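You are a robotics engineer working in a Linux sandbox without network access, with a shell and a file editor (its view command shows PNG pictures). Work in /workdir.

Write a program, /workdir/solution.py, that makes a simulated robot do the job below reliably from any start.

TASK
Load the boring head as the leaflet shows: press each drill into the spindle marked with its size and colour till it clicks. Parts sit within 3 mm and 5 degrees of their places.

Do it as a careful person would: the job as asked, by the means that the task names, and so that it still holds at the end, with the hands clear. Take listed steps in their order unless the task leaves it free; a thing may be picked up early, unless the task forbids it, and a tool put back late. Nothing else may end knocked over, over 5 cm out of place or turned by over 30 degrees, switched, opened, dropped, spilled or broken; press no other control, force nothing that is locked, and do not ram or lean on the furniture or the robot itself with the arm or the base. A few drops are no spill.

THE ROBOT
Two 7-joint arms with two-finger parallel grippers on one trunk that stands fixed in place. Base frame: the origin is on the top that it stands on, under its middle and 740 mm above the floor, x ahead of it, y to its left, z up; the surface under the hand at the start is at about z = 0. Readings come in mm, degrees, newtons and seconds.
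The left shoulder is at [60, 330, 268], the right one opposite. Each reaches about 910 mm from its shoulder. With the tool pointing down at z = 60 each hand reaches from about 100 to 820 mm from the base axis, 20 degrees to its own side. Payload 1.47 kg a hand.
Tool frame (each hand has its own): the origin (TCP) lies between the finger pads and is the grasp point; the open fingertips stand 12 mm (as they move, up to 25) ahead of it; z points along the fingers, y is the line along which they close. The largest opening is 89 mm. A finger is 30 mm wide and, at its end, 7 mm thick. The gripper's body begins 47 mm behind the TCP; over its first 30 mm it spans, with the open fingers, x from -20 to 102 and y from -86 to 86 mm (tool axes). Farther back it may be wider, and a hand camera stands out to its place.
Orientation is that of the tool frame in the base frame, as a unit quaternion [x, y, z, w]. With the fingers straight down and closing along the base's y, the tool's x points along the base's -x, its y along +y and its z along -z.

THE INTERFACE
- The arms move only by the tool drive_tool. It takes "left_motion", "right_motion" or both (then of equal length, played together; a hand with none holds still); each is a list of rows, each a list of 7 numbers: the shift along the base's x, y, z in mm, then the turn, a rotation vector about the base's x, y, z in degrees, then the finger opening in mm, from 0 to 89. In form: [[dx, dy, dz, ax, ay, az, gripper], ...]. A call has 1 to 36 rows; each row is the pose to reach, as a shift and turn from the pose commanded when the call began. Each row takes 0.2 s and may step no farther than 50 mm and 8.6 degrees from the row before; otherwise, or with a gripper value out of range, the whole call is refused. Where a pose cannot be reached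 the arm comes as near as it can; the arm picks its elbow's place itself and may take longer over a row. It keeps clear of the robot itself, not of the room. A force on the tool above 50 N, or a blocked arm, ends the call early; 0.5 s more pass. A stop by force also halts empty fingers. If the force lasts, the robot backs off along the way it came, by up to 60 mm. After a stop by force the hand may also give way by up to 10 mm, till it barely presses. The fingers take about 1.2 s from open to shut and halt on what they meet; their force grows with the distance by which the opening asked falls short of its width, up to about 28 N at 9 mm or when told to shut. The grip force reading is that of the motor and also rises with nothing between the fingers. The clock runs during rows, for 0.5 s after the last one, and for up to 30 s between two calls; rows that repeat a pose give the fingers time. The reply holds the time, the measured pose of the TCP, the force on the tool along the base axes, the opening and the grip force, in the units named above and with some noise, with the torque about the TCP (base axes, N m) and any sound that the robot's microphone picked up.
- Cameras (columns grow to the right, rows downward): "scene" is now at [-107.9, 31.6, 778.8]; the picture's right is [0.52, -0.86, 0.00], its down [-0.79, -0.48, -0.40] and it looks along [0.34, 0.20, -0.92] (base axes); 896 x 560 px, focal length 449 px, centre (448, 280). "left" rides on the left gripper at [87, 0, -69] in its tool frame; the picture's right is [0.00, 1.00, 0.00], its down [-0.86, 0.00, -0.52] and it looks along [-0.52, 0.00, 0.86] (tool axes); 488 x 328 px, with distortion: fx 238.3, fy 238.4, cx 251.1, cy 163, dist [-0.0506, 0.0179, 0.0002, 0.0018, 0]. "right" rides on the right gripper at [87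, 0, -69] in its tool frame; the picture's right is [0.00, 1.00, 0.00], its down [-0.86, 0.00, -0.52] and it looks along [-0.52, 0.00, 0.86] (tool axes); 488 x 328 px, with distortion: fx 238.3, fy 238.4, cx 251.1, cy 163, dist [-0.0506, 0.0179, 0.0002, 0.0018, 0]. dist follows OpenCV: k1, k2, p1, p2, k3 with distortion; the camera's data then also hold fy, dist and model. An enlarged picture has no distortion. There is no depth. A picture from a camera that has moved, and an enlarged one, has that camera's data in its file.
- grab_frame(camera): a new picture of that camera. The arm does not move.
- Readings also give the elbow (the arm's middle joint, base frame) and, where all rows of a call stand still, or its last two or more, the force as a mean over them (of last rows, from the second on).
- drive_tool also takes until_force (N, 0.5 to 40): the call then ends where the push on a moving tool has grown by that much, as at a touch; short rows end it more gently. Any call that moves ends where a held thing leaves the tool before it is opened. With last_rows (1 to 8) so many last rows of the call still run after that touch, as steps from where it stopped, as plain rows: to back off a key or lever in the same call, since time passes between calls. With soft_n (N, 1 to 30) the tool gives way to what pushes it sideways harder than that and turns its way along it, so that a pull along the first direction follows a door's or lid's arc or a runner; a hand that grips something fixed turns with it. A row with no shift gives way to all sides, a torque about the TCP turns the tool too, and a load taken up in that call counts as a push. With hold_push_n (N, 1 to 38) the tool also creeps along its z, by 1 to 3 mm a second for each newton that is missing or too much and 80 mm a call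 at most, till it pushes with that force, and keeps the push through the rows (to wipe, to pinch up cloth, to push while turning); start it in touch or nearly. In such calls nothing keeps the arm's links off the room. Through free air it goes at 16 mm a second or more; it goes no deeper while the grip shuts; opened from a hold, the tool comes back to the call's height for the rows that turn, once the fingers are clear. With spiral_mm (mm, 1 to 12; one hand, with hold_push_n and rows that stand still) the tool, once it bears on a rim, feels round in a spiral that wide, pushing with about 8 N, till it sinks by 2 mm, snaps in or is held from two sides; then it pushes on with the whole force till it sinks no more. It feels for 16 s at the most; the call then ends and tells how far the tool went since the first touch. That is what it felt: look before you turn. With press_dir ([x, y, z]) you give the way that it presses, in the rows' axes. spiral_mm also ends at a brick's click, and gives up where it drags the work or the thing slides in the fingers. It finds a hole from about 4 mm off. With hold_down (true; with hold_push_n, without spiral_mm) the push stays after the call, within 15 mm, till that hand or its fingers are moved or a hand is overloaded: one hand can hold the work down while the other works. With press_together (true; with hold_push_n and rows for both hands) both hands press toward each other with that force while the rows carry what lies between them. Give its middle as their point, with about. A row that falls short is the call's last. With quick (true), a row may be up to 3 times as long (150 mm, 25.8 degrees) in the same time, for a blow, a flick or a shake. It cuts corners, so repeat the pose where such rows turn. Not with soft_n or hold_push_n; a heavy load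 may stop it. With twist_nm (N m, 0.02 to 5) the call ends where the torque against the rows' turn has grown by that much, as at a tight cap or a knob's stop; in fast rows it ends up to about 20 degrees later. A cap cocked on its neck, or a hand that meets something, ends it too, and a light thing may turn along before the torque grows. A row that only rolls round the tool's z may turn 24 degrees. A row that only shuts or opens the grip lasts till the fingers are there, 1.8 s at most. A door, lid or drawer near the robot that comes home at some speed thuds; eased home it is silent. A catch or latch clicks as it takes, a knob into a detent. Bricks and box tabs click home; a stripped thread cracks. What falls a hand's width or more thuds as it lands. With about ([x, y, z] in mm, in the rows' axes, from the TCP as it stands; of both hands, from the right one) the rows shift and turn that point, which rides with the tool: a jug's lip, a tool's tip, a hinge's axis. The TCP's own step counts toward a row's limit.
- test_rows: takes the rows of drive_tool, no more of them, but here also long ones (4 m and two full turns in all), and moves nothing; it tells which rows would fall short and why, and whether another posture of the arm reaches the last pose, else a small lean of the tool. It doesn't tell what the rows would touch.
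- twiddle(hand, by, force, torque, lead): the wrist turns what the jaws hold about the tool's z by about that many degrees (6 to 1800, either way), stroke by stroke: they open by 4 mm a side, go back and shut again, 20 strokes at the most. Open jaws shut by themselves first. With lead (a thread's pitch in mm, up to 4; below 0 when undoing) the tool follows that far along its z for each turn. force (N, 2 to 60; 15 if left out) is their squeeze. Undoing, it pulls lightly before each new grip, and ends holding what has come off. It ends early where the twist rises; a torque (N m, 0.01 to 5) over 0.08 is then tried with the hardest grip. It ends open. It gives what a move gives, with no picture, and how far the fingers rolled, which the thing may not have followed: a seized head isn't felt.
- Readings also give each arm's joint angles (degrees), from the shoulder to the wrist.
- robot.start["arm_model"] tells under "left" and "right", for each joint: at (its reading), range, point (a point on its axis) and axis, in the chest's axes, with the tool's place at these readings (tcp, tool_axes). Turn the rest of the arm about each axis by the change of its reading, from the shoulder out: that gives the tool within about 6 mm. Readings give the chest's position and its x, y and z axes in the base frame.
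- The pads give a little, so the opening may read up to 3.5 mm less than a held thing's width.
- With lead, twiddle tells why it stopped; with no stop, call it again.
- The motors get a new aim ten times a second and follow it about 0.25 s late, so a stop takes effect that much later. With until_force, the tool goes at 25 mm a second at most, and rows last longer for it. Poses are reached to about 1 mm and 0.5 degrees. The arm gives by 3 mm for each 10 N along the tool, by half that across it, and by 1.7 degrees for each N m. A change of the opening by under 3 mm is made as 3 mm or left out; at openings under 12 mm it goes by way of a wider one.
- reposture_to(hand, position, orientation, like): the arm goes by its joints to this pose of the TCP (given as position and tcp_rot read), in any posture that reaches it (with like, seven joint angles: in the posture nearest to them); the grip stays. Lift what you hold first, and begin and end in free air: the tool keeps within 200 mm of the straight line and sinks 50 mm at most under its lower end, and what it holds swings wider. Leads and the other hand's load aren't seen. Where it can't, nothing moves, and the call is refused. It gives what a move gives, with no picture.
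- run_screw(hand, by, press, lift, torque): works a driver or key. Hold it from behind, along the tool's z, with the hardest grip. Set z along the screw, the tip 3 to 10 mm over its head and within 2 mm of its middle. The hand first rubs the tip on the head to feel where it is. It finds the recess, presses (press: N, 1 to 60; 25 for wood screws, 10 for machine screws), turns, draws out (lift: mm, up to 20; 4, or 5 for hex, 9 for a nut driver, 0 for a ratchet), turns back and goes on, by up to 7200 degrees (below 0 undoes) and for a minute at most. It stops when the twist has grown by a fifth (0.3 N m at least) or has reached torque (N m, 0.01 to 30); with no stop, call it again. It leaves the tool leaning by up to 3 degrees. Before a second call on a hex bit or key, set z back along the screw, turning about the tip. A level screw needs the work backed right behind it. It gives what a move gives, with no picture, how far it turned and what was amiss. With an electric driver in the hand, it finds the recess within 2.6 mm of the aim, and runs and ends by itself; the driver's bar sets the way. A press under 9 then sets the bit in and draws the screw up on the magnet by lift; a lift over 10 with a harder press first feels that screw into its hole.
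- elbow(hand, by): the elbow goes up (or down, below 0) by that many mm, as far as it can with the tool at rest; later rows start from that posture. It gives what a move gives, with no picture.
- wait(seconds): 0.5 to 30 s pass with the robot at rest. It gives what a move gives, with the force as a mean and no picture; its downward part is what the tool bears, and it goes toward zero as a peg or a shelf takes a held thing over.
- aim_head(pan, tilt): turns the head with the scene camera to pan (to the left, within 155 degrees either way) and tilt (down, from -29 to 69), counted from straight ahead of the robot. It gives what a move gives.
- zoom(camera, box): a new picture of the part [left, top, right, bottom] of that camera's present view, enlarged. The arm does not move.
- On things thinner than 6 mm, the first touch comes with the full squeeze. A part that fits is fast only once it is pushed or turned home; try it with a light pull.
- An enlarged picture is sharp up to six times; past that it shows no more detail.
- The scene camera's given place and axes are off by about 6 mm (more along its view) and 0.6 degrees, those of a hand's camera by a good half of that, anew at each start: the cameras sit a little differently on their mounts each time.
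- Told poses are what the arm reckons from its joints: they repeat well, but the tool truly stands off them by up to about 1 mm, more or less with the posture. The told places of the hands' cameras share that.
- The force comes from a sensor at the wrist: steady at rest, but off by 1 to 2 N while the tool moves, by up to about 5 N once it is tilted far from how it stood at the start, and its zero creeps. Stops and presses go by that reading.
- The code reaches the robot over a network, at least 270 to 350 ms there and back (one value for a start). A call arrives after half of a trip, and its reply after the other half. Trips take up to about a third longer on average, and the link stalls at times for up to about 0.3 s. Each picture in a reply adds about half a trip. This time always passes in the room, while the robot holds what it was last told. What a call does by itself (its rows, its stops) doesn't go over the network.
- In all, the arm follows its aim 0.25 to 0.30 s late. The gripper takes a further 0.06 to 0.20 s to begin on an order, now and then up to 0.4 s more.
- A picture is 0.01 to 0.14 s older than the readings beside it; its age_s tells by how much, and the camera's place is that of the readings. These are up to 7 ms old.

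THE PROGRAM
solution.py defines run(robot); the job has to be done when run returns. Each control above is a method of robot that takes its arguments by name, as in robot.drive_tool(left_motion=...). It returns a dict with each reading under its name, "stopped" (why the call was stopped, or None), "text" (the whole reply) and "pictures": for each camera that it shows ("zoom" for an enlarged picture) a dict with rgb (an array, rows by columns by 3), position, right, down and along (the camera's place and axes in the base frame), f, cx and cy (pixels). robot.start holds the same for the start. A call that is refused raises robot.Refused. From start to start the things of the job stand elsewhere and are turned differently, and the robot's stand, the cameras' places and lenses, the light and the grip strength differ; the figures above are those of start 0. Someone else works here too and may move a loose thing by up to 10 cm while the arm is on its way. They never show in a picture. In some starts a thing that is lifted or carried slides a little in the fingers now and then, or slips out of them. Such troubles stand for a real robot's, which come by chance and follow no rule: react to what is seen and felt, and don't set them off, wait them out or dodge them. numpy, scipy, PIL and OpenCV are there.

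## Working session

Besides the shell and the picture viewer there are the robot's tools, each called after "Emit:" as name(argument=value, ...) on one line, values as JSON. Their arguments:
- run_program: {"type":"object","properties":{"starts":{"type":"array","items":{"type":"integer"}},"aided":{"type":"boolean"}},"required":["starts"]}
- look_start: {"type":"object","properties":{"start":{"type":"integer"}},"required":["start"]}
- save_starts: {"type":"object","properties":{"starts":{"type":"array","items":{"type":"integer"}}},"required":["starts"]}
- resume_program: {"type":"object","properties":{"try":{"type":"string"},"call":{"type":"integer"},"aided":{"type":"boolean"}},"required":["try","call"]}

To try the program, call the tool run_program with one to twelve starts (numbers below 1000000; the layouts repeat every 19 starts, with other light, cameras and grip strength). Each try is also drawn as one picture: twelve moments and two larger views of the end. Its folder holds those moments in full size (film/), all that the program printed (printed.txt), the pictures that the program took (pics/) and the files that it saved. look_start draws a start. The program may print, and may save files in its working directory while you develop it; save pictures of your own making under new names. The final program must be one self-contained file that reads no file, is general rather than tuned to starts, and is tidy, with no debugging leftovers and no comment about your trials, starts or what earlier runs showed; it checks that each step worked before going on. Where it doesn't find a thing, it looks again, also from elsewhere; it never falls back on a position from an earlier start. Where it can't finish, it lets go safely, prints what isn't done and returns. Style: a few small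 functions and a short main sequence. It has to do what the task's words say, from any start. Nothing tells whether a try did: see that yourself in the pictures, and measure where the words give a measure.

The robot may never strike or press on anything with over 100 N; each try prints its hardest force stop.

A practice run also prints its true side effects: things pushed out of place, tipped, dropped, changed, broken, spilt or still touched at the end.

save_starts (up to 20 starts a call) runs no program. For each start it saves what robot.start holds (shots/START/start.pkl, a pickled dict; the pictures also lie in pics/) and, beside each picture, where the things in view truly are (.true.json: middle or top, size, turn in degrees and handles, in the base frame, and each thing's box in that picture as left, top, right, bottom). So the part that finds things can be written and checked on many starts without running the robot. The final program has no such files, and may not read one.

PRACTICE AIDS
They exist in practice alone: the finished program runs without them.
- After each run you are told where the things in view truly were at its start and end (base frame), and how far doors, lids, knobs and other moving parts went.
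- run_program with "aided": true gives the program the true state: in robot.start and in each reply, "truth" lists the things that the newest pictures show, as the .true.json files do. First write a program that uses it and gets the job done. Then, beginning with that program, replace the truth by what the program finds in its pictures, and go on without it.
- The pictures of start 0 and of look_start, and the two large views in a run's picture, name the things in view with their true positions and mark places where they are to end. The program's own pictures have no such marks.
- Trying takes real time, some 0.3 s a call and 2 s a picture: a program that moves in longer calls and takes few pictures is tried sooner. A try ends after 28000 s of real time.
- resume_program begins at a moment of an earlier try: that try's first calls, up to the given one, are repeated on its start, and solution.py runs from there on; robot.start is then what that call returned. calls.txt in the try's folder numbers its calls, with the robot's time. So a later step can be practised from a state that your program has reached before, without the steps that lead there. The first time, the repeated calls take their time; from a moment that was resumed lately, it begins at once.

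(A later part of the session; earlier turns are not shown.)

```bash
cd /workdir; sed -n 521,980p solution.py
```

```text
        for pose in search(Drill(kind, BASE).features, view, origins, turns, 2, count=3):
            if 0 < distances(Drill(kind, pose).spine(), solids).min() < COLLAR_RADIUS + 3:
                yield Drill(kind, pose)


def find_drills(favour, may_lean, views, spots, holes, solids, slack):
    """The drills that the views agree on, the surest first.

    favour tells the kinds to look for and the lead that each gets; may_lean, which of them
    may lean on something; slack, how far edges may be off.
    """
    rated, drills = [], []
    for view in views:
        for drill in chain(drill_guesses(favour, view, spots, holes, solids),
                           leaning_guesses(may_lean, view, spots, solids)):
            spread = [3, 3, 0.3, 0.2, 0.2, 0] if drill.stance else [2, 3, 3, 5, 2, 0]
            drill.pose = fit(drill.outline, drill.pose, [view], spread, (3, 2), solids)
            if drill.likeness([view], solids, 1.5) > 0.55:
                drill.pose = fit(drill.outline, drill.pose, views, spread, (4, 2, 1.2 * slack), solids)
                drill.score = drill.likeness(views, solids, slack)
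                if drill.stance or drill.is_right_way_round(views):
                    rated.append(drill)
    for drill in sorted(rated, key=lambda drill: -drill.score - favour[drill.kind]):
        sunk = distances(place(drill.pose)[None], [TABLE, *solids]) < 0.7 * COLLAR_RADIUS
        if drill.score > 0.55 and not sunk and not any(map(drill.clashes, drills)):
            drills.append(drill)
    return drills


# ---------------------------------------------------------------- moving

class Chain:
    """The kinematics of one arm."""

    def __init__(self, start, side):
        model, chest = start["arm_model"][side], np.array(start["chest position"])
        self.rest, self.limits = np.array(model["at"]), np.array(model["range"])
        self.limits += np.outer([5, 25, 5, 5, 8, 6, 12], [1, -1])
        self.points, self.axes = np.array(model["point"]) + chest, unit(np.array(model["axis"]))
        self.tool = frame(chest + model["tcp"], model["tool_axes"][2], model["tool_axes"][0])

    def forward(self, joints):
        """The tool's pose, and a point on each joint's axis with its direction."""
        pose, points, axes = BASE, [], []
        for point, direction, change in zip(self.points, self.axes, joints - self.rest):
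            points.append(apply(pose, point))
            axes.append(pose[:3, :3] @ direction)
            swing = turn(direction, change)
            swing[:3, 3] = point - swing[:3, :3] @ point
            pose = pose @ swing
        return pose @ self.tool, np.array(points), np.array(axes)

    def solve(self, goal, seed):
        """Joint angles near the seed that reach the goal, or None.

        The elbow keeps its swing, unless the wrist is turned over: then the forearm keeps its roll.
        """
        joints = np.array(seed, float)
        for _ in range(25):
            pose, points, axes = self.forward(joints)
            error = step_between(pose, goal) / np.repeat([5.0, 1.0], 3)
            if np.abs(error).max() < 0.1:
                joints[6] = (joints[6] + 180) % 360 - 180
                return joints if abs(joints[6]) < self.limits[6, 1] else None
            rates = np.vstack([np.radians(np.cross(axes, place(pose) - points)).T / 5, axes.T])
            rates[:, 4 if turned_over(seed) else 2] = 0
            change = rates.T @ np.linalg.solve(rates @ rates.T + 1e-3 * np.eye(6), error)
            joints += change * min(1, 40 / np.abs(change[:6]).max())
            joints[:6] = np.clip(joints[:6], *self.limits[:6].T)
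        return None

    def postures(self, goal, turn_over):
        """Postures with the elbow up that reach the goal; near the shoulder the wrist has to turn over."""
        wrist = place(goal) - 240 * axis(goal) - self.points[0]
        facing = np.degrees(np.arctan2(wrist[1], wrist[0])) * self.axes[0, 2]
        usual = [(-20, swing, 130, 0, 70) for swing in (0, -25, 25)]
        turned = [(-30, -30, 135, 160, -60), (-30, -40, 135, 152, -60), (25, 40, 90, 160, -70)]
        for angles in turned if turn_over else usual:
            seed = np.array([facing - angles[1], *angles, 0])
            pose, _, axes = self.forward(seed)
            seed[6] = step_between(pose, goal)[3:] @ axes[6]
            joints = self.solve(goal, seed)
            if joints is not None and turned_over(joints) == turn_over and abs(joints[2]) < 110:
                yield joints

    def links(self, joints):
        """Points along the middle of the arm, from below the elbow to the gripper's body."""
        pose, points, _ = self.forward(joints)
        return np.vstack([0.2 * points[1] + 0.8 * points[3], np.linspace(points[3], points[5], 7),
                          apply(pose, np.outer([-235, -170], Z))])


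def clearance(pose, opening, solids, spacing=20):
    """How far the hand at that pose keeps from the solids."""
    return distances(apply(pose, hand_points(opening, spacing)), solids).min()


def turned_over(joints):
    return abs(joints[4]) > 130


def folded(joints):
    """The posture, facing the same way, with the hand drawn in high above the table."""
    wrist = [160 * np.sign(joints[4]), -85] if turned_over(joints) else [0, 97]
    return np.array([joints[0] + 0.7 * joints[2], -48, 0, 131, *wrist, joints[6]])


def straightened(joints):
    """The folded posture with a straight wrist, in which the wrist can turn over."""
    return folded(joints) * [1, 1, 1, 1, 1, 0, 1]


def effort(start, end):
    """About how far the arm has to swing between two postures."""
    return np.abs((end - start) * [3, 3, 2, 2, 1.5, 1.5, 0.7]).max()


class Arm:
    """One arm with its gripper and its camera."""

    LINK_RADIUS = 60
    PARKED = np.array([12.0, -71, -24, 149, -23, 80, 0])

    def __init__(self, robot, side):
        self.robot, self.side, self.reply = robot, side, robot.start
        self.chain = Chain(robot.start, side)
        self.mount = inv(self.pose) @ camera_pose(robot.start["pictures"][side])
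        self.correction = BASE
        self.opening = 89.0
        self.load = None  # the drill in the hand, with its pose in the tool's frame
        self.load_width = 0
        self.aim = self.pose  # the pose that rows count from
        self.trail = []  # the postures that it came by
        self.looked_from = []
        self.heard_click = False
        self.other = None

    @property
    def pose(self):
        rotation = Rotation.from_quat(self.reply[self.side + "_tcp_rot"]).as_rotvec(degrees=True)
        return shift(*self.reply[self.side + "_position"]) @ turn(rotation)

    @property
    def joints(self):
        return np.array(self.reply[self.side + "_joint angles"])

    @property
    def width(self):
        return self.reply[self.side + "_grip_width"]

    @property
    def force(self):
        return np.array(self.reply[self.side + "_ft_force"])

    def solids(self):
        reach = (-0.8 * self.LINK_RADIUS, 0.8 * self.LINK_RADIUS)
        links = [box(shift(*point), reach, reach, reach) for point in self.chain.links(self.joints)]
        return finger_solids(self.pose, self.width) + palm_solids(self.pose) + links

    def rows(self, goal, stride=15, rest=1):
        step = step_between(self.aim, goal)
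        count = int(np.clip(np.ceil(max(norm(step[:3]) / stride, norm(step[3:]) / 7)), 1, 36 - rest))
        rows = [[*(step * min(1, row / count)).tolist(), float(self.opening)]
                for row in range(1, count + rest + 1)]
        return {self.side + "_motion": rows}

    def arrive(self, goal):
        """Keep track of the pose that the arm is told to hold; True if that is the goal."""
        there = self.reply["stopped"] is None and "out of reach" not in self.reply["text"]
        self.aim = goal if there else self.pose
        if self.load and "left the tool" in self.reply["text"]:
            raise Setback(f"the {self.load.kind.name} slipped out of the {self.side} hand")
        return there

    def line(self, goal, stride=15, rest=1, **options):
        """Go straight toward the goal; True if nothing stopped the hand."""
        self.reply = self.robot.drive_tool(**self.rows(goal, stride, rest), **options)
        self.heard_click |= bool(re.search(r"heard:.*(snap|click)", self.reply["text"]))
        return self.arrive(self.pose if "hold_push_n" in options else goal)

    def move(self, goal, force=12):
        """Go slowly and straight to the goal; nothing may be in the way."""
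        if not self.line(goal, 5, until_force=force) or apart(self.pose, goal) > 3:
            raise Setback(f"the {self.side} hand was stopped on its way")

    def grip(self, opening):
        if opening != self.opening:
            self.opening = min(89, opening)
            self.line(self.aim, rest=0)

    def held(self):
        """The drill in the hand, with its pose in the base frame."""
        if abs(self.width - self.load_width) > 2:
            raise Setback(f"the {self.load.kind.name} slipped in the {self.side} hand")
        return Drill(self.load.kind, self.pose @ self.load.pose)

    def note(self, drill):
        """Remember how the drill sits in the hand."""
        self.load, self.load_width = Drill(drill.kind, inv(self.pose) @ drill.pose), self.width

    def release(self):
        self.load = None
        self.grip(self.width + 12)

    def turn_to(self, goal):
        return norm(step_between(self.pose, goal)[3:])

    def room(self, joints, solids):
        """The least distance of the hand, its load and the forearm from the solids."""
        points = hand_points(10 * int(np.ceil(self.width / 10)), 20)
        if self.load:
            points = np.vstack([points, skin(self.load.solids(), 20)])
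        hand = distances(apply(self.chain.forward(joints)[0], points), solids).min()
        return min(hand, distances(self.chain.links(joints), solids).min() - self.LINK_RADIUS)

    def way_is_clear(self, start, end, solids):
        """Whether the even swing of all joints keeps off the solids and near the straight line."""
        path = np.linspace(start, end, 3 + int(effort(start, end) / 7))
        places = np.array([place(self.chain.forward(joints)[0]) for joints in path])
        chord = np.linspace(places[0], places[-1], 30)
        stray = norm(places[:, None] - chord, axis=2).min(1).max()
        if stray > 150 or places[:, 2].min() < chord[:, 2].min() - 35:
            return False
        margin = min(25, self.room(start, solids) - 3, self.room(end, solids) - 3)
        return all(self.room(joints, solids) > margin for joints in path[1:-1])

    def route(self, end, solids):
        """Postures that lead clear of the solids to the end posture, or None."""
        def lifted(joints):
            return self.chain.solve(shift(z=110) @ self.chain.forward(joints)[0], joints)

        start = self.joints
        via = folded if turned_over(start) == turned_over(end) else straightened
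        stops = [lifted(start), folded(start), *np.linspace(via(start), via(end), 4), folded(end),
                 lifted(end), end]
        stops, route = [stop for stop in stops if stop is not None], [start]
        while stops:
            ahead = next((n for n in reversed(range(len(stops)))
                          if self.way_is_clear(route[-1], stops[n], solids)), None)
            if ahead is None:
                return None
            route.append(stops[ahead])
            stops = stops[ahead + 1:]
        return route[1:]

    def swing_to(self, end, solids):
        """Go round the solids and the robot to the posture; False if there is no way."""
        route = self.route(end, [TABLE, *TRUNK, *solids, *self.other.solids()])
        return bool(route) and all(map(self.take_posture, route))

    def ends(self, goal, solids, then=None, turn_over=False, margin=15):
        """Postures at the goal that keep off the solids and leave `then` in reach, the nearest first."""
        ends = [end for end in self.chain.postures(goal, turn_over)
                if self.room(end, [TABLE, *TRUNK, *solids]) > margin
                and (then is None or self.chain.solve(then, end) is not None)]
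        return sorted(ends, key=lambda end: effort(self.joints, end) + abs(end[4]) / 2)

    def travel(self, goal, solids, **wishes):
        """Go to the goal in one of those postures; False if there is no way."""
        ends = self.ends(goal, solids + self.other.solids(), **wishes)
        return any(self.swing_to(end, solids) for end in ends)

    def come_over(self, goal, solids, turn_over, heights=(150, 110, 80)):
        """Go to a place from which the goal lies straight ahead and in reach; False if there is none."""
        if not any(self.travel(goal @ shift(z=-height), solids, then=goal, turn_over=turn_over, margin=8)
                   for height in heights):
            return False
        verdict = self.robot.test_rows(**self.rows(goal))["text"]
        return "every row is in reach" in verdict

    def take_posture(self, joints):
        """Swing to the posture, in shorter swings if a long one is refused; True once it is there."""
        goal, start = self.chain.forward(joints)[0], self.joints
        try:
            self.reply = self.robot.reposture_to(
                hand=self.side, position=place(goal).tolist(), like=joints.tolist(),
                orientation=Rotation.from_matrix(goal[:3, :3]).as_quat().tolist())
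        except self.robot.Refused:
            whole = effort(start, joints)
            return (whole > 70 and self.take_posture((start + joints) / 2)
                    and effort(self.joints, joints) < 0.8 * whole and self.take_posture(joints))
        self.trail.append(start)
        return self.arrive(goal)

    def park(self, solids):
        """Go to the arm's own side; where no way leads there, first go back the way it came."""
        way_back = self.trail[-12:]
        while effort(self.joints, self.PARKED) > 25 and not self.swing_to(self.PARKED, solids):
            if not (way_back and self.take_posture(way_back.pop())):
                raise Setback(f"the {self.side} arm found no way to the side")

    def calibrate(self):
        """Find how the camera truly sits, from where it sees the open fingers."""
        self.grip(89)
        for _ in range(4):
            views = [self.photo(apply(self.pose, [0, 48 * side, -5]), 30, blockers=[]) for side in (-1, 1)]
            seen = fit(finger_outline, self.pose, views, [4, 4, 4, 0.4, 0.4, 0.4], (9, 5, 3, 1.5, 0.8, 0.4))
            if min(support(finger_outline, seen, view, [], 0.15)[0] for view in views) > 0.7:
                self.correction = inv(views[0].pose) @ self.pose @ inv(seen) @ views[0].pose
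                return
            self.line(shift(15, 0, 10) @ self.pose @ turn(Y, -10), rest=2)

    def viewpoints(self, target, slanted):
        """Poses from which the hand's camera looks down at the target, the handiest first."""
        for distance, lean in product((230, 300), (-5, 10) if slanted else (20, 0, 45)):
            hands = [frame([0, 0, 0], -Z, heading(yaw)) @ turn(Y, lean) for yaw in range(0, 360, 30)]
            for hand in sorted(hands, key=self.turn_to):
                yield shift(*(target - apply(hand @ self.mount, distance * Z))) @ hand

    def look(self, points, radius, solids, screens, slanted):
        """Two views of the points, past the screens, from new places side by side; none if out of reach."""
        self.grip(89)
        target = points.mean(0)
        poses = sorted(self.viewpoints(target, slanted), key=lambda pose: repeats(pose, self.looked_from, 25))
        for turn_over, pose in product((False, True), poses):
            first, second = pose @ shift(y=-45), pose @ shift(y=45)
            if any(hidden(place(hand @ self.mount), points, TRUNK + screens).mean() > 0.3
                   or clearance(hand, 90, TRUNK + self.other.solids()) < 30
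                   or clearance(hand, 90, solids) < 15 for hand in (first, pose, second)):
                continue
            if self.travel(first, solids, then=second, turn_over=turn_over):
                self.looked_from.append(pose)
                view = self.photo(target, radius)
                self.line(second, until_force=12)
                if apart(self.pose, first) > 45:
                    return [view, self.photo(target, radius)]
        return []

    def photo(self, target, radius, blockers=None):
        """An enlarged view of what lies within the radius of the target."""
        picture = enlarge(self.robot, self.side, self.pose @ self.mount @ self.correction, target, radius)
        if blockers is None:
            blockers = [*TRUNK, *finger_solids(self.pose, self.width), *self.other.solids()]
        return View(picture, self.correction, blockers)


def enlarge(robot, camera, pose, target, radius):
    lens = robot.start["pictures"][camera]
    size = np.array(lens["rgb"].shape[1::-1])
    *across, depth = apply(inv(pose), target)
    scale = lens["f"] / max(depth, 20)
    half = size * min(0.5, radius * scale / size[1])
    middle = np.clip(np.array(across) * scale + [lens["cx"], lens["cy"]], half, size - half)
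    corners = [int(round(value)) for value in (*(middle - half), *(middle + half))]
    return robot.zoom(camera=camera, box=corners)["pictures"]["zoom"]


# ---------------------------------------------------------------- knowing where things are

OVERLOOKS = ((200, -330), (380, -80), (130, -30), (380, 250), (170, 470), (100, 170), (30, -170), (60, -500),
             (420, -420))


class Bench:
    """The two arms, and what they have found on the table."""

    def __init__(self, robot):
        self.robot = robot
        self.left, self.right = Arm(robot, "left"), Arm(robot, "right")
        self.left.other, self.right.other = self.right, self.left
        self.head = self.block = self.leaflet = None
        self.loose = []  # drills on the table or in the block
        self.inserted = {}  # drills in the head, by spindle
        self.marks = None  # where the table is not bare
        self.misses = []  # the poses of the grips that failed since the last good one
        self.correction = BASE  # of the scene camera's given pose

    def supports(self):
        things = ((head_solids, self.head), (block_solids, self.block))
        return [solid for shape, pose in things if pose is not None for solid in shape(pose)]

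    def screen(self):
        return [] if self.leaflet is None else leaflet_solids(self.leaflet)

    def walls(self):
        """The edges of the bench that the head is bolted to; till it is found, the arms keep close."""
        far, left = (570, 670) if self.head is None else place(self.head)[:2] + [400, 530]
        whole = (-2000, 2000)
        return [box(BASE, (far, 2000), whole, whole), box(BASE, whole, (left, 2000), whole)]

    def solids(self, without=None):
        drills = [drill.solids() for drill in (*self.loose, *self.inserted.values()) if drill is not without]
        return [*self.walls(), *self.supports(), *self.screen(), *chain(*drills)]

    def holes(self):
        """Where a loose drill may stand: in the block, or in a spindle, home or on its catch."""
        free = apply(self.head, np.delete(SPINDLES, list(self.inserted), axis=0))
        return np.vstack([apply(self.block, BLOCK_HOLES), free, free + CATCH * Z])

    def missing(self):
        found = Counter(drill.kind for drill in (*self.loose, *self.inserted.values()))
        return Counter(kind for _, kind in LEAFLET) - found

    def misses_near(self, grip):
        return sum(apart(grip.pose, pose) < 15 for pose in self.misses)

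    def drills_in(self, views, spots, slack, expected=None):
        """What the views show of the kinds still to be loaded; in doubt, a missing or the expected one."""
        missing = self.missing()
        favour = {kind: 0.11 * (kind in missing) + 0.05 * (kind is expected)
                  for number, kind in LEAFLET if number not in self.inserted}
        may_lean = missing if len(missing) < 3 else []
        return find_drills(favour, may_lean, views, spots, self.holes(), self.supports(), slack)

    def look(self, points, radius, arm, slanted=False):
        """Two views of the points by that arm's camera, or else by the other's."""
        for arm in (arm, arm.other):
            arm.other.park(self.solids())
            views = arm.look(points, radius, self.solids(), self.supports() + self.screen(), slanted)
            for view in views:
                view.blockers += self.screen()
            if views:
                return views
        return []

    def survey(self):
        """Find the leaflet, the head, the block and all loose drills anew."""
        scene = self.look_round()
        for arm in (self.left, self.right):
            if arm.correction is BASE:
                arm.calibrate()
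        block = find_standing(block_outline, scene, range(-90, 90, 6), 8, 8)
        if self.block is None or block is None or norm(step_between(self.block, block)[[0, 1, 5]]) > 2:
            self.block = on_table(block)
            self.locate_head(scene)
            self.locate_block(scene)
            if block is not None:
                self.align(scene, place(block) - place(self.block))
            scene = self.look_round()
        self.take_stock(scene)
        self.marks = table_marks(scene, self.loose)

    def look_round(self):
        """Find the leaflet with the scene camera; that camera's view of the table before it."""
        for arm in (self.left, self.right):
            arm.park(self.solids())
        for pan in (0, 20, -20):
            self.robot.aim_head(pan=pan, tilt=60)
            whole = View(self.robot.grab_frame(camera="scene")["pictures"]["scene"], self.correction, TRUNK)
            leaflet = on_table(find_standing(leaflet_outline, whole, range(-60, 61, 3), 12, 12))
            if leaflet is not None:
                self.leaflet = fit(leaflet_outline, leaflet, [whole], [10, 10, 0, 0, 0, 3], (10, 5, 3))
                break
        picture = enlarge(self.robot, "scene", whole.pose, [250, 20, 0], 300)
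        return View(picture, self.correction, TRUNK + self.screen())

    def align(self, scene, offset):
        """Find how the scene camera truly sits, from where it sees the head and the block."""
        def landmarks(eye):
            things = ((head_outline, self.head), (block_outline, self.block))
            return np.vstack([moved(pose, shape(apply(inv(pose), eye))) for shape, pose in things])

        seen = fit(landmarks, shift(*offset), [scene], [10, 10, 10, 0.7, 0.7, 0.7], (6, 3, 2))
        self.correction = self.correction @ inv(seen @ scene.pose) @ scene.pose

    def overviews(self, scene):
        """The scene camera's view, then wide views by the hands' cameras from one place after another."""
        yield [scene]
        for x, y in OVERLOOKS:
            views = self.look(np.array([[x, y, 110]]), 300, self.left if y > 100 else self.right)
```

```bash
cd /workdir; sed -n 981,1400p solution.py
```

```text
            if views:
                yield views

    def locate_head(self, scene):
        """Find the head, and measure its bores with the hand that is to fill them."""
        if self.head is not None:
            return
        for wide, *_ in self.overviews(scene):
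            self.head = on_table(find_standing(head_outline, wide, range(-30, 31, 3), 5, 3.5))
            if self.head is None:
                continue
            views = self.look(apply(self.head, SPINDLES + 5 * Z), 125, self.left)
            if views:
                rough = fit(head_outline, self.head, views, [10, 10, 0, 0, 0, 2], (14, 7, 3))
                self.head = fit(bore_outline, rough, views, [5, 5, 0.5, 0, 0, 1], (4, 2, 1))
                if min(support(bore_outline, self.head, view, [], 0.7)[0] for view in views) > 0.9:
                    return
        self.head = self.block = None
        raise Setback("the boring head was not found")

    def locate_block(self, scene):
        for wide, *_ in self.overviews(scene):
            self.block = on_table(find_standing(block_outline, wide, range(-90, 90, 6), 8, 8))
            if self.block is None:
                continue
            views = self.look(apply(self.block, BLOCK_HOLES + 5 * Z), 125, self.right)
            if views:
                self.block = fit(block_outline, self.block, views, [10, 10, 0, 0, 0, 3], (16, 8, 4, 2, 1))
                if min(support(block_outline, self.block, view, [], 1.5)[0] for view in views) > 0.55:
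                    return
        self.block = None
        raise Setback("the drill block was not found")

    def take_stock(self, scene):
        """Look closely at whatever newly seems a drill in the overviews, till none is missing."""
        known, self.loose = self.loose, []
        spots = grid(*WORK_AREA, 3)
        spots = spots[distances(spots, self.walls()) > 60]
        for views in chain([[scene]], self.overviews(scene)):
            sightings = self.drills_in(views, spots, 1.2)
            self.loose += [drill for drill in known if any(map(drill.matches, sightings))
                           and not any(map(drill.clashes, self.loose))]
            for sighting in sightings:
                if self.missing() and not any(map(sighting.clashes, [*self.loose, *self.inserted.values()])):
                    self.inspect(sighting)
            if not self.missing():
                return
            self.forget_surplus()

    def forget_surplus(self):
        """Where there seem to be too many of a kind, leave the least sure ones to another look."""
        found, self.loose = sorted(self.loose, key=lambda drill: (-drill.stance, -drill.score)), []
        for drill in found:
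            if drill.kind in self.missing():
                self.loose.append(drill)

    def inspect(self, sighting):
        """Add the drills that a close look at the sighting's place shows whole."""
        points = sighting.spine() + 12 * Z
        views = self.look(points, 90, self.left if points[0, 1] > 220 else self.right, bool(sighting.stance))
        spots = grid((-150, 150), (-150, 150), 2.5) + points.mean(0) * [1, 1, 0]
        for drill in self.drills_in(views, spots, 0.6, sighting.kind):
            sure = drill.score > 0.7 or (sighting.score > 0.9 and drill.matches(sighting))
            rivals = list(filter(drill.clashes, self.loose))
            if (sure and all(view.frames(drill.spine()).all() for view in views)
                    and all(drill.score > rival.score + 0.1 for rival in rivals)
                    and not any(map(drill.clashes, self.inserted.values()))):
                self.loose = [other for other in self.loose if other not in rivals] + [drill]

    def bare_places(self):
        """Bare places in the right hand's easy reach: the roomy ones first, and of those the handiest."""
        places = grid((150, 480), (-420, 160), 30)
        places = places[np.abs(norm(places - [60, -330, 0], axis=1) - 430) < 150]
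        room = np.min([self.marks.query(places)[0] + 10, distances(places, self.solids()),
                       distances(places + 100 * Z, TRUNK + self.screen()) - 60], axis=0)
        order = np.lexsort([norm(places - [340, -150, 0], axis=1), -np.minimum(room, 65)])
        return places[order[:np.sum(room > 30)]]


def on_table(pose):
    return None if pose is None else shift(z=-place(pose)[2]) @ pose


def table_marks(view, drills):
    """The places where the view shows anything but bare table or those drills."""
    spots = grid(*WORK_AREA, 3)
    light = np.array([view.read(WHITE, spots + 3 * way) for way in (X, -X, Y, -Y)])
    marks = spots[(np.ptp(light, axis=0) > 0.22 * light.max(0)) | ~view.shows(spots)]
    return cKDTree(marks[distances(marks, [solid for drill in drills for solid in drill.solids()]) > 25])


# ---------------------------------------------------------------- choosing a grip

Grip = namedtuple("Grip", "pose width opening")


def grips_across(drill, along, width, pitches=(0, 20, -20, 35, -35, 50, -50), rolls=(0, 12, -12, 20, -20),
                 yaws=(0,), asides=(0, -8, 8, -12, 12)):
    """Grips from above on a lying drill's point at `along`, each with how awkward it is."""
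    contact, floor = apply(drill.pose, along * Z), place(drill.pose)[2] - COLLAR_RADIUS - 1
    for flip, yaw, aside, pitch, roll, gap in product((0, 180), yaws, asides, pitches, rolls, (12, 6)):
        opening = min(89, width + gap)
        pose = (frame(contact, -Z, axis(drill.pose)) @ turn(Z, yaw + flip) @ turn(X, roll) @ turn(Y, pitch)
                @ shift(aside, 0, 6 - fingertips(width)))
        lowest = min(apply(pose, hand_points(size, 20))[:, 2].min() for size in (width, opening))
        rise = max(0, floor + 2 - lowest)
        pose = shift(z=rise) @ pose
        if rise < 2 and clearance(pose, width + 3, drill.solids(), 4) > (-3 if yaw else 1):
            oddness = abs(yaw - yaws[0]) + abs(pitch) + abs(roll) + abs(aside)
            yield Grip(pose, width, opening), oddness / 20 + rise / 2 + (gap < 9)


def shank_grips(drill):
    """Grips from which the other hand can take the drill over."""
    return grips_across(drill, SHANK_END + 8.5, 2 * SHANK_RADIUS, pitches=(0,), rolls=(0, 12, -12))


def side_grips(drill):
    """Grips by the shank, the collar or the cutter."""
    yield from grips_across(drill, SHANK_END + 8.5, 2 * SHANK_RADIUS)
    yield from grips_across(drill, 0, 2 * COLLAR_RADIUS)
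    for grip, cost in grips_across(drill, drill.kind.tip - 7, 2 * drill.kind.cutter):
        yield grip, cost + 1


def lengthwise_grips(drill):
    """Grips with a finger on each end."""
    tip = drill.kind.tip
    return grips_across(drill, (tip + SHANK_END) / 2, tip - SHANK_END, rolls=(0,), yaws=(90, 86, 94, 82, 98),
                        pitches=(0, 10, -10, 20, -20, 35, -35, 50, -50), asides=(0, -3, 3, -6, 6, -8, 8))


def end_grip(drill, camera_side, end=1):
    """The grip from the tip's side (end -1: the shank's), on the collar or on a head that is wider."""
    kind, by_head = drill.kind, end * drill.kind.cutter > COLLAR_RADIUS
    width, reach = (2 * kind.cutter, kind.stem_end - 10) if by_head else (2 * COLLAR_RADIUS, -4)
    origin = apply(drill.pose, end * (reach + fingertips(width)) * Z)
    return Grip(frame(origin, -end * axis(drill.pose), camera_side), width, width + 16)


def top_grips(drill, leans=(0,)):
    """Grips on a standing drill from all sides, the hand leaning toward its camera."""
    for yaw, lean in product(range(-270, 90, 30), leans):
        grip = end_grip(drill, heading(yaw), drill.stance)
        pivot = shift(z=fingertips(grip.width) - 6)
        pose = shift(z=lean / 10) @ grip.pose @ pivot @ turn(Y, -lean) @ inv(pivot)
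        yield grip._replace(pose=pose), abs(yaw + 90) / 180 + lean / 30


def ranked(grips, solids, least):
    """Those of the grips that keep at least that far from the solids, the best first."""
    rated = []
    for grip, cost in grips:
        near = [solid for solid in TRUNK + solids if distances(place(grip.pose)[None], [solid]) < 200]
        room = min(clearance(grip.pose, size, near, 4) for size in (grip.opening, grip.width))
        wrist_room = distances(apply(grip.pose, np.outer([-60, -100, -150, -200], Z)), TRUNK).min()
        if room > least:
            rated.append((cost - min(room, 4) - min(wrist_room, 72), grip))
    return [grip for _, grip in sorted(rated, key=lambda pair: pair[0])]


# ---------------------------------------------------------------- the job

STATIONS = ([290, -70, 160], [270, 0, 220], [270, -60, 260], [230, -40, 300], [320, -60, 330])


def confirm(drill, views, spread, solids=(), least=0.55):
    """Set the drill's pose to where the views show it, unless the solids hide most of it."""
    if not any(view.shows(drill.spine()[3:], solids).mean() > 0.5 for view in views):
        return
    drill.pose = fit(drill.outline, drill.pose, views, spread, (5, 3, 1.5, 0.7), solids)
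    if drill.likeness(views, solids, 0.6) < least:
        raise Setback(f"the {drill.kind.name} is not where it was expected")


def take(arm, drill, pose, width):
    """Move the open fingers round the drill and shut them on it."""
    arm.move(pose, force=6)
    arm.grip(0)
    if not -4 < arm.width - width < 2.5:
        raise Setback(f"the {arm.side} hand got no proper hold of the {drill.kind.name}")
    arm.note(drill)


def pick(bench, arm, drill, grips, turn_over=False):
    """Lift the drill with the best of the grips that the arm can reach; False if it reaches none."""
    def doubt(grip):
        return bench.misses_near(grip), repeats(grip.pose, bench.misses, 6)

    grips = sorted(grips, key=doubt)[:60] + (grips[:20] if bench.misses else [])
    if grips:
        arm.other.park(bench.solids())
        arm.grip(36)
    grip = next((grip for grip in grips if arm.come_over(grip.pose, bench.solids(), turn_over)), None)
    if grip is None:
        return False
    bench.misses.append(grip.pose)
    bench.loose.remove(drill)
    hold, above = inv(drill.pose) @ grip.pose, grip.pose @ shift(z=-75)
    arm.grip(grip.opening)
    arm.move(above)
    spread = [2, 2, 0, 0, 0, 0] if drill.stance else [0, 2, 2, 4, 0, 0]
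    confirm(drill, [arm.photo(drill.spine().mean(0), 55)], spread, bench.supports())
    take(arm, drill, drill.pose @ hold, grip.width)
    for pose, stride in ((shift(z=25) @ arm.aim, 6), (above, 15)):
        arm.line(pose, stride)
        arm.held()
    bench.misses.clear()
    return True


def put_down(bench, arm, doubt=20):
    """Lay the drill in the hand on a bare place of the table, feeling for it from `doubt` mm above."""
    kind = arm.held().kind
    hold = inv(frame(place(arm.load.pose), axis(arm.load.pose), 0.5 * X - Z))
    turns = lying(-30 * arm.load.stance or kind.resting_pitch, 45)
    height = resting_height(kind, turns[0])
    arm.other.park(bench.solids())
    for turn_over, (x, y, _) in product((False, True), bench.bare_places()):
        for pose in sorted(shift(x, y, height) @ turns @ hold, key=arm.turn_to):
            if (clearance(pose, 90, TRUNK + bench.solids()) > 10
                    and arm.travel(shift(z=110) @ pose, bench.solids(), then=pose, turn_over=turn_over)):
                arm.move(shift(z=doubt) @ pose)
                arm.line(shift(z=-3) @ pose, stride=2, until_force=4)
                drill = arm.held()
                arm.release()
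                arm.line(shift(z=130) @ arm.pose)
                return drill
    raise Setback(f"there is no place to lay down the {kind.name}")


def meet(bench, turn_over):
    """Hold out the right hand's drill and bring the left hand before its tip; the left one's grip."""
    left, right, solids = bench.left, bench.right, bench.solids()
    left.grip(70)
    for turned, station in product((turn_over, not turn_over), STATIONS):
        drill = Drill(right.load.kind, frame(station, Y + Z, Z))
        offer = drill.pose @ inv(right.load.pose)
        grip = end_grip(drill, offer[:3, 1] * -np.sign(offer[0, 1]))
        way = dict(goal=grip.pose @ shift(70, 0, -80), solids=solids + drill.solids(), then=grip.pose,
                   turn_over=turned)
        if left.ends(**way) and right.travel(offer, solids, margin=20) and left.travel(**way):
            return grip
    raise Setback("the hands found no place to meet")


def hand_over(bench, turn_over):
    """Pass the drill from the right hand, which has its shank, to the left."""
    left, right = bench.left, bench.right
    grip = meet(bench, turn_over)
    drill = right.held()
    views = [left.photo(apply(drill.pose, 15 * Z), 45)]
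    left.move(grip.pose @ shift(z=-80))
    views.append(left.photo(apply(drill.pose, 15 * Z), 45))
    confirm(drill, views, [3, 1, 3, 0.5, 6, 0])
    right.note(drill)
    left.grip(grip.opening)
    take(left, drill, end_grip(drill, grip.pose[:3, 0]).pose, grip.width)
    right.release()
    right.line(shift(*(-30 * axis(drill.pose))) @ right.pose @ shift(z=-70))
    right.park(bench.solids())


def move_aside(bench, drill, least):
    """Lay the drill in the open with either hand; False if neither gets a grip on it."""
    kinds = [top_grips(drill, (0, 20))] if drill.stance else [side_grips(drill), lengthwise_grips(drill)]
    for grips in (ranked(kind, bench.solids(without=drill), least) for kind in kinds):
        for turn_over, arm in product((False, True), (bench.right, bench.left)):
            if pick(bench, arm, drill, grips, turn_over):
                bench.inspect(put_down(bench, arm))
                return True
    return False


def fetch(bench, seated):
    """Get a drill for the seat into the left hand, its shank pointing out and the wrist set for that seat."""
    kind, seat = seated.kind, end_grip(seated, Y).pose
    turn_over = not bench.left.ends(shift(z=110) @ seat, [], then=seat, margin=0)
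    for _ in range(5):
        drills = [drill for drill in bench.loose if drill.kind is kind]
        drills.sort(key=lambda drill: -drill.stance)
        if not drills:
            raise Setback(f"no {kind.name} was found")
        for drill in drills:
            solids = bench.solids(without=drill)
            grips = ranked(shank_grips(drill), solids, 2) if drill.stance == 0 else []
            if all(bench.misses_near(grip) < 2 for grip in grips) and pick(bench, bench.right, drill, grips):
                return hand_over(bench, turn_over)
            grips = ranked(top_grips(drill), solids, 1) if drill.stance == 1 else []
            if any(pick(bench, bench.left, drill, grips, turned) for turned in (turn_over, not turn_over)):
                return
        beside = [other for other in bench.loose if other not in drills
                  and distances(other.spine(), drills[0].solids()).min() < 40]
        if not any(move_aside(bench, drill, least) for least in (1, -1.5) for drill in drills + beside):
            break
    bench.loose = []
    raise Setback(f"the fingers found no room round the {kind.name}")


def push_till_click(arm, lowest, most_force):
    """Push down in small steps, yielding sideways, till the drill has clicked and bears on its seat."""
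    for _ in range(32):
        if place(arm.pose)[2] < lowest or arm.force[2] > (18 if arm.heard_click else most_force):
            break
        arm.line(shift(*(0.2 * arm.force[:2]), -1.5) @ arm.aim)
    arm.line(arm.pose, stride=5)


def over_spindle(bench, seated):
    """Bring the left hand over a seat, the fingers across the row of spindles."""
    bench.right.park(bench.solids())
    for turn_over, side in product((False, True), (-1, 1)):
        grip = end_grip(seated, side * bench.head[:3, 1])
        if bench.left.come_over(grip.pose, bench.solids(), turn_over, heights=(110,)):
            return grip
    raise Setback("the left hand found no way to the spindle")


def insert(bench, number, seated):
    """Feel the drill in the left hand into the spindle, push it down and let go; True if it clicked."""
    arm, shank = bench.left, -SHANK_END - COLLAR
    over_spindle(bench, seated)
    drill = arm.held()
    drill.pose = frame(place(drill.pose), axis(drill.pose), arm.pose[:3, 0])
    view = arm.photo(apply(drill.pose, 22 * Z), 44, blockers=[])
    confirm(drill, [view], [0.3, 0.3, 3, 0.5, 1, 0], least=0.3)  # paint looks dull in the hand's shade
    arm.note(drill)
    goal = frame(place(seated.pose), Z, drill.pose[:3, 0]) @ inv(drill.pose) @ arm.pose
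    arm.move(shift(z=shank + 8) @ goal)
    arm.heard_click = False
    arm.line(goal, stride=1.5, until_force=6)
    if apart(arm.pose, goal) > shank - 7:
        arm.line(arm.aim, rest=10, hold_push_n=10, spiral_mm=6)
    if apart(arm.pose, goal) > shank - 6 and not arm.heard_click:
        raise Setback(f"the {drill.kind.name} did not go into its spindle")
    push_till_click(arm, place(goal)[2] - 4, 30)
    bench.inserted[number] = seated
    arm.release()
    arm.line(shift(z=80) @ goal)
    return arm.heard_click


def press_home(bench, number):
    """Press with shut fingers on a twist drill's collar, or on top of a borer; True once it is home."""
    arm, seated = bench.left, bench.inserted[number]
    arm.grip(50)
    pose, drill = over_spindle(bench, seated).pose, Drill(seated.kind, shift(z=CATCH) @ seated.pose)
    del bench.inserted[number]
    confirm(drill, [arm.photo(apply(drill.pose, 22 * Z), 55)], [0.3, 0.3, 3, 0.5, 0.5, 0])
    bench.inserted[number] = seated
    shoulder = drill.kind.tip if drill.kind.cutter > SHANK_RADIUS else COLLAR
    pose[2, 3] = place(seated.pose)[2] + shoulder + fingertips(5)
    arm.move(shift(z=CATCH + 5) @ pose)
    arm.grip(0)
    arm.line(pose, stride=1.5, until_force=6)
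    push_till_click(arm, place(pose)[2] - 4, 40)
    sunk = place(arm.pose)[2] < place(pose)[2] + 0.5
    arm.grip(36)
    arm.line(shift(z=75) @ pose)
    return arm.heard_click or sunk


def free_hands(bench):
    """Draw both hands back from the work and lay down what they hold."""
    for arm in (bench.left, bench.right):
        if arm.opening == 0:
            arm.line(arm.aim, rest=5)
            if arm.load is None or arm.width < 2:
                arm.release()
        if arm.room(arm.joints, [TABLE, *bench.solids(), *arm.other.solids()]) < 70:
            arm.line(arm.pose @ shift(z=-90))
    for arm in (bench.left, bench.right):
        if arm.load:
            arm.load_width = arm.width
            put_down(bench, arm, doubt=60)


def load_spindle(bench, number, kind):
    """Carry out one step of the leaflet, starting afresh after a setback; True once the drill is home."""
    for attempt in range(10):
        try:
            if attempt or not bench.loose:
                free_hands(bench)
                bench.survey()
            seated = Drill(kind, bench.head @ shift(*(SPINDLES[number] + COLLAR * Z)))
            if any(map(seated.matches, bench.loose)):
                bench.loose = [drill for drill in bench.loose if not seated.matches(drill)]
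                bench.inserted[number] = seated
            if number not in bench.inserted:
                fetch(bench, seated)
                if insert(bench, number, seated):
                    return True
            if press_home(bench, number):
                return True
        except Setback as setback:
            print(f"Spindle {number + 1}: {setback}.")
    return False


def run(robot):
    bench, steps = Bench(robot), list(LEAFLET)
    for arm in (bench.left, bench.right):
        x, _, z = place(arm.pose)
        arm.line(shift(min(0, 350 - x), 0, 380 - z) @ arm.pose)
    while steps and load_spindle(bench, *steps[0]):
        steps.pop(0)
    try:
        free_hands(bench)
        for arm in (bench.left, bench.right):
            arm.park(bench.solids())
    except Setback as setback:
        print(f"At the end, {setback}.")
    for number, kind in steps:
        print(f"Not done: the {kind.name} is not home in spindle {number + 1}.")
    if not steps:
        print("All seven drills are home.")
```

```bash
cd /workdir; for s in 203 217 222; do echo "== $s"; grep -n -i -B6 -A3 'stopped on its way' runs/035_start$s/log.txt | cut -c1-260 | head -30; grep -n -i 'stop' runs/035_start$s/log.txt | cut -c1-220 | head -20; done
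```

```text
== 203
71-  pushed True 3.0 [-1.5  1.1 18.1]
72-     eased [-0.1 -0.5 -3. ]
73-pick right black 8 mm drill [ 390.4 -426.6   10.2] 10.0 22.0 tilt 0 room 121.4
74-  confirm black 8 mm drill [-0.   0.1  0.8  0.  -0.   0. ] 0.97
75-    pic 5
76-    t 393.6 right [ 390.9 -454.1   58.3] F [0.4, 0.2, 0.0] w 22.0 {'until_force': 6, 'err': 28.8} STOP ['stopped in row 12 (right hand): the force on the tool changed by as much as was asked']
77:## Spindle 5: the right hand was stopped on its way.
78-leaflet [481.2  26.5   0. ] 3.1 (0.76785713, 1.0)
79-wide [('black 35 ', 1.12, [28.0, -170.0, 9.0]), ('red 5 mm ', 1.0, [108.0, -29.0, 11.0]), ('red 15 mm', 1.0, [179.0, -298.0, 9.0]), ('black 8 m', 0.99, [389.0, -425.0, 10.0]), ('black 5 m', 0.96, [256.0, -233.0, 10.0]), ('red 5 mm ', 0.8, [142.0, -225.0, 40
80-  seen black 8 mm drill 0.99 [ 390.2 -412.     9.6] [ 0.  1. -0.] True
26:    t 166.0 left [197.9 -99.5 135.8] F [-0.1, -0.3, 0.0] w 0.0 {'err': 0.5} STOP ['stopped in row 5 (left hand): the held thing left the tool']
41:    t 237.4 left [ 141.4 -124.5   85.6] F [-0.1, -0.2, -0.7] w 8.0 {'err': 0.6} STOP ['stopped in row 6 (left hand): the held thing left the tool']
45:    t 278.5 left [ 389.9 -402.4   36.6] F [0.8, -1.2, -0.5] w 7.6 {'until_force': 4, 'err': 10.7} STOP ['stopped in row 29 (left hand): the force on the tool changed by as much as was asked']
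58:    t 353.7 left [169.7 236.3 126.9] F [0.1, -0.1, -0.5] w 19.6 {'until_force': 6, 'err': 7.1} STOP ['stopped in row 16 (left hand): the force on the tool changed by as much as was asked']
76:    t 393.6 right [ 390.9 -454.1   58.3] F [0.4, 0.2, 0.0] w 22.0 {'until_force': 6, 'err': 28.8} STOP ['stopped in row 12 (right hand): the force on the tool changed by as much as was asked']
77:## Spindle 5: the right hand was stopped on its way.
93:    t 502.4 left [170.2 108.  124.9] F [-0.2, -0.4, 0.1] w 19.6 {'until_force': 6, 'err': 4.7} STOP ['stopped in row 18 (left hand): the force on the tool changed by as much as was asked']
118:    t 567.1 right [ 360.8 -316.1   34.1] F [0.0, 0.0, -0.6] w 20.0 {'until_force': 4, 'err': 2.4} STOP ['stopped in row 13 (right hand): the force on the tool changed by as much as was asked']
127:    t 612.0 right [ 320.7 -200.2  112.1] F [0.1, 0.2, -0.1] w 0.0 {'off': 9.0} STOP ['stopped (right hand): the held thing left the tool']
143:    t 713.1 left [170.2 205.1 129.4] F [1.3, -0.2, -3.6] w 19.6 {'until_force': 6, 'err': 10.4} STOP ['stopped in row 13 (left hand): the force on the tool changed by as much as was asked']
165:    t 776.0 right [ 355.4 -299.6   33.6] F [-0.1, -0.2, 0.6] w 19.6 {'until_force': 4, 'err': 3.4} STOP ['stopped in row 12 (right hand): the force on the tool changed by as much as was asked']
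177:    t 855.8 left [169.8 140.3 123.4] F [0.2, -0.5, 0.5] w 19.6 {'until_force': 6, 'err': 3.7} STOP ['stopped in row 18 (left hand): the force on the tool changed by as much as was asked']
197:    t 902.7 right [ 324.1 -203.6  139.1] F [-0.3, 0.2, -0.2] w 0.0 {'off': 1.0} STOP ['heard: thud', 'stopped (right hand): the held thing left the tool']
212:    t 1003.7 left [169.9 173.4 126.2] F [-0.2, -0.2, -0.2] w 20.0 {'until_force': 6, 'err': 6.4} STOP ['stopped in row 16 (left hand): the force on the tool changed by as much as was asked']
232:    t 1063.5 right [ 300.2 -147.9   31.6] F [-0.1, -0.3, 0.4] w 19.6 {'until_force': 4, 'err': 1.5} STOP ['stopped in row 13 (right hand): the force on the tool changed by as much as was asked']
244:    t 1140.8 left [169.7  76.  128.3] F [0.7, -0.7, -0.2] w 19.6 {'until_force': 6, 'err': 9.6} STOP ['stopped in row 13 (left hand): the force on the tool changed by as much as was asked']
277:    t 1214.8 left [ 280.7 -131.1   28.3] F [0.0, -0.4, 0.0] w 9.9 {'until_force': 4, 'err': 3.1} STOP ['stopped in row 13 (left hand): the force on the tool changed by as much as was asked']
289:    t 1296.8 left [170.   43.2 159.8] F [0.0, -1.1, 0.5] w 34.0 {'until_force': 6, 'err': 6.9} STOP ['stopped in row 16 (left hand): the force on the tool changed by as much as was asked']
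== 217
74-put down [ 420.5 -299.8   17.9]
75-  seen red 5 mm drill 1.0 [ 420.4 -309.8   10.7] [ 0.6 -0.8  0. ] True
76-pick right red 5 mm drill [ 416.4 -304.7   10.6] 10.0 22.0 tilt 0 room 28.9
77-  confirm red 5 mm drill [ 0.  -0.2 -0.3 -0.  -0.  -0. ] 1.0
78-    pic 6
79-    t 303.9 right [ 401.1 -282.7   32.8] F [-0.1, 0.0, 1.6] w 21.2 {'until_force': 6, 'err': 3.9} STOP ['stopped in row 17 (right hand): the force on the tool changed by as much as was asked']
80:## Spindle 2: the right hand was stopped on its way.
81-leaflet [580.3 -41.9   0. ] 7.0 (0.6964286, 1.0)
82-wide [('black 35 ', 1.11, [385.0, -92.0, 16.0]), ('red 15 mm', 1.0, [235.0, -146.0, 11.0]), ('red 5 mm ', 0.99, [189.0, -189.0, 10.0]), ('black 5 m', 0.96, [201.0, -84.0, 12.0]), ('red 5 mm ', 0.96, [372.0, -263.0, 11.0]), ('red 5 mm ', 0.82, [354.0, -253.0
83-  seen black 35 mm borer 0.91 [391.7 -81.5  13.6] [0.3 0.9 0.2] True
24:    t 143.7 left [320.1 236.6 130.7] F [0.7, 0.2, -2.3] w 20.0 {'until_force': 6, 'err': 9.2} STOP ['stopped in row 14 (left hand): the force on the tool changed by as much as was asked']
51:    t 200.1 left [320.3 107.5 135.7] F [-0.5, -0.2, -0.3] w 20.0 {'until_force': 6, 'err': 14.5} STOP ['stopped in row 11 (left hand): the force on the tool changed by as much as was asked']
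53:    t 203.7 left [320.1 107.3 124.4] F [-0.4, -0.7, 1.0] w 20.0 {'hold_push_n': 10, 'spiral_mm': 6, 'err': 11.3} STOP ['the left tool went since the first touch: [-0.4, -0.2, -11.0]', 'stopped in row 11 (left hand): i
73:    t 270.9 right [ 432.2 -295.8   27. ] F [0.7, 1.0, 1.1] w 68.0 {'until_force': 4, 'err': 10.9} STOP ['stopped in row 9 (right hand): the force on the tool changed by as much as was asked']
79:    t 303.9 right [ 401.1 -282.7   32.8] F [-0.1, 0.0, 1.6] w 21.2 {'until_force': 6, 'err': 3.9} STOP ['stopped in row 17 (right hand): the force on the tool changed by as much as was asked']
80:## Spindle 2: the right hand was stopped on its way.
92:    t 387.9 right [ 420.1 -330.4   32.2] F [-0.2, 0.0, 0.2] w 19.6 {'until_force': 4, 'err': 4.4} STOP ['stopped in row 12 (right hand): the force on the tool changed by as much as was asked']
105:    t 465.3 left [320.5 202.4 126.6] F [-0.3, -0.3, 0.7] w 19.6 {'until_force': 6, 'err': 4.9} STOP ['stopped in row 18 (left hand): the force on the tool changed by as much as was asked']
125:    t 518.0 right [ 453.6 -300.2   30.1] F [0.2, 0.1, 0.4] w 4.8 {'until_force': 4, 'err': 4.0} STOP ['stopped in row 12 (right hand): the force on the tool changed by as much as was asked']
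137:    t 594.2 left [320.1 139.7 126.6] F [-0.4, -1.1, 0.6] w 19.6 {'until_force': 6, 'err': 5.7} STOP ['stopped in row 17 (left hand): the force on the tool changed by as much as was asked']
164:    t 679.6 left [320.2 171.3 126.3] F [0.2, -1.0, 0.7] w 20.0 {'until_force': 6, 'err': 4.2} STOP ['stopped in row 18 (left hand): the force on the tool changed by as much as was asked']
190:    t 765.1 left [320.2  75.4 125.8] F [0.5, -1.7, 0.9] w 20.0 {'until_force': 6, 'err': 4.2} STOP ['stopped in row 18 (left hand): the force on the tool changed by as much as was asked']
212:    t 812.0 right [403.9 -39.   60.6] F [0.3, 0.3, -0.6] w 0.0 {'err': 2.1} STOP ['stopped in row 5 (right hand): the held thing left the tool']
222:    t 884.8 right [ 447.  -273.8   39.6] F [-0.3, 0.2, -1.1] w 35.2 {'until_force': 4, 'err': 3.7} STOP ['stopped in row 13 (right hand): the force on the tool changed by as much as was asked']
234:    t 961.2 left [320.4  44.1 164.3] F [-0.2, -1.0, 1.7] w 34.0 {'until_force': 6, 'err': 6.1} STOP ['stopped in row 17 (left hand): the force on the tool changed by as much as was asked']
== 222
205-  pushed True -0.0 [-1.1  1.3 18.5]
206-     eased [-0.8 -0.6  0.6]
207-pick right black 35 mm borer [  28.1 -169.1    7.9] 35.0 47.0 tilt 23 room 7.4
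208-  confirm black 35 mm borer [ 0.   0.4 -0.3  0.7  0.  -0. ] 0.82
209-    pic 25
210-    t 889.6 right [  50.2 -198.    32.1] F [0.8, -0.8, -0.2] w 46.4 {'until_force': 6, 'err': 0.8} STOP ['stopped in row 16 (right hand): the force on the tool changed by as much as was asked']
211:## Spindle 7: the right hand was stopped on its way.
212-leaflet [481.6  26.5   0. ] 3.3 (0.7578692, 1.0)
213-wide [('black 35 ', 1.03, [28.0, -171.0, 10.0]), ('black 35 ', 0.63, [164.0, 151.0, 141.0]), ('black 35 ', 0.58, [163.0, 43.0, 140.0]), ('black 35 ', 0.56, [208.0, 263.0, 44.0])]
214-  seen black 35 mm borer 0.86 [  35.2 -178.6   12.9] [ 0.5 -0.9  0.1] True
27:    t 189.4 left [169.4 236.5 135.3] F [0.2, -0.9, 0.0] w 19.6 {'until_force': 6, 'err': 16.0} STOP ['stopped in row 10 (left hand): the force on the tool changed by as much as was asked']
29:    t 193.3 left [169.6 236.2 123.8] F [0.6, -0.9, 0.5] w 19.6 {'hold_push_n': 10, 'spiral_mm': 6, 'err': 11.5} STOP ['the left tool went since the first touch: [0.4, -0.1, -7.6]', 'stopped in row 11 (left hand): it s
48:    t 244.8 left [170.2 108.8 134.8] F [-0.6, 0.4, -0.3] w 20.0 {'until_force': 6, 'err': 14.9} STOP ['stopped in row 10 (left hand): the force on the tool changed by as much as was asked']
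50:    t 248.2 left [169.6 108.9 123.5] F [0.0, -0.7, 0.3] w 20.0 {'hold_push_n': 10, 'spiral_mm': 6, 'err': 11.3} STOP ['the left tool went since the first touch: [-0.4, 0.5, -11.3]', 'stopped in row 11 (left hand): it 
75:    t 317.3 right [ 359.7 -315.6   34. ] F [-0.1, 0.9, 0.0] w 20.0 {'until_force': 4, 'err': 1.7} STOP ['stopped in row 13 (right hand): the force on the tool changed by as much as was asked']
88:    t 411.6 left [169.5 203.6 125.6] F [-0.1, -1.2, -0.3] w 19.6 {'until_force': 6, 'err': 6.1} STOP ['stopped in row 17 (left hand): the force on the tool changed by as much as was asked']
106:    t 471.2 right [ 355.3 -299.3   33.7] F [-0.1, 0.1, 0.1] w 19.6 {'until_force': 4, 'err': 3.0} STOP ['stopped in row 13 (right hand): the force on the tool changed by as much as was asked']
113:    t 506.1 right [ 332.9 -299.9   53.3] F [-0.2, 0.1, -0.1] w 0.0 {'err': 0.1} STOP ['stopped in row 6 (right hand): the held thing left the tool']
127:    t 600.8 left [169.6 139.9 129.4] F [0.0, -2.0, -3.4] w 20.0 {'until_force': 6, 'err': 9.8} STOP ['stopped in row 14 (left hand): the force on the tool changed by as much as was asked']
156:    t 697.4 left [169.5 171.9 125.5] F [-0.4, -1.3, -2.6] w 20.0 {'until_force': 6, 'err': 6.5} STOP ['stopped in row 16 (left hand): the force on the tool changed by as much as was asked']
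177:    t 760.4 right [ 300.2 -148.1   33.2] F [0.6, -1.1, 0.1] w 19.6 {'until_force': 4, 'err': 2.3} STOP ['stopped in row 13 (right hand): the force on the tool changed by as much as was asked']
189:    t 838.5 left [170.4  76.2 137.6] F [-1.1, -0.6, 0.3] w 19.6 {'until_force': 6, 'err': 15.4} STOP ['stopped in row 11 (left hand): the force on the tool changed by as much as was asked']
191:    t 842.0 left [170.2  75.2 126.6] F [-1.2, -1.4, 1.2] w 19.6 {'hold_push_n': 10, 'spiral_mm': 6, 'err': 11.0} STOP ['the left tool went since the first touch: [-0.2, -0.2, -10.9]', 'stopped in row 11 (left hand): 
210:    t 889.6 right [  50.2 -198.    32.1] F [0.8, -0.8, -0.2] w 46.4 {'until_force': 6, 'err': 0.8} STOP ['stopped in row 16 (right hand): the force on the tool changed by as much as was asked']
211:## Spindle 7: the right hand was stopped on its way.
219:    t 984.2 right [ 305.2 -149.6   34.5] F [0.7, -0.2, 0.0] w 19.6 {'until_force': 4, 'err': 2.0} STOP ['stopped in row 13 (right hand): the force on the tool changed by as much as was asked']
231:    t 1062.5 left [169.8  44.4 159.4] F [-0.7, -1.2, 0.3] w 34.0 {'until_force': 6, 'err': 6.8} STOP ['stopped in row 17 (left hand): the force on the tool changed by as much as was asked']
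```

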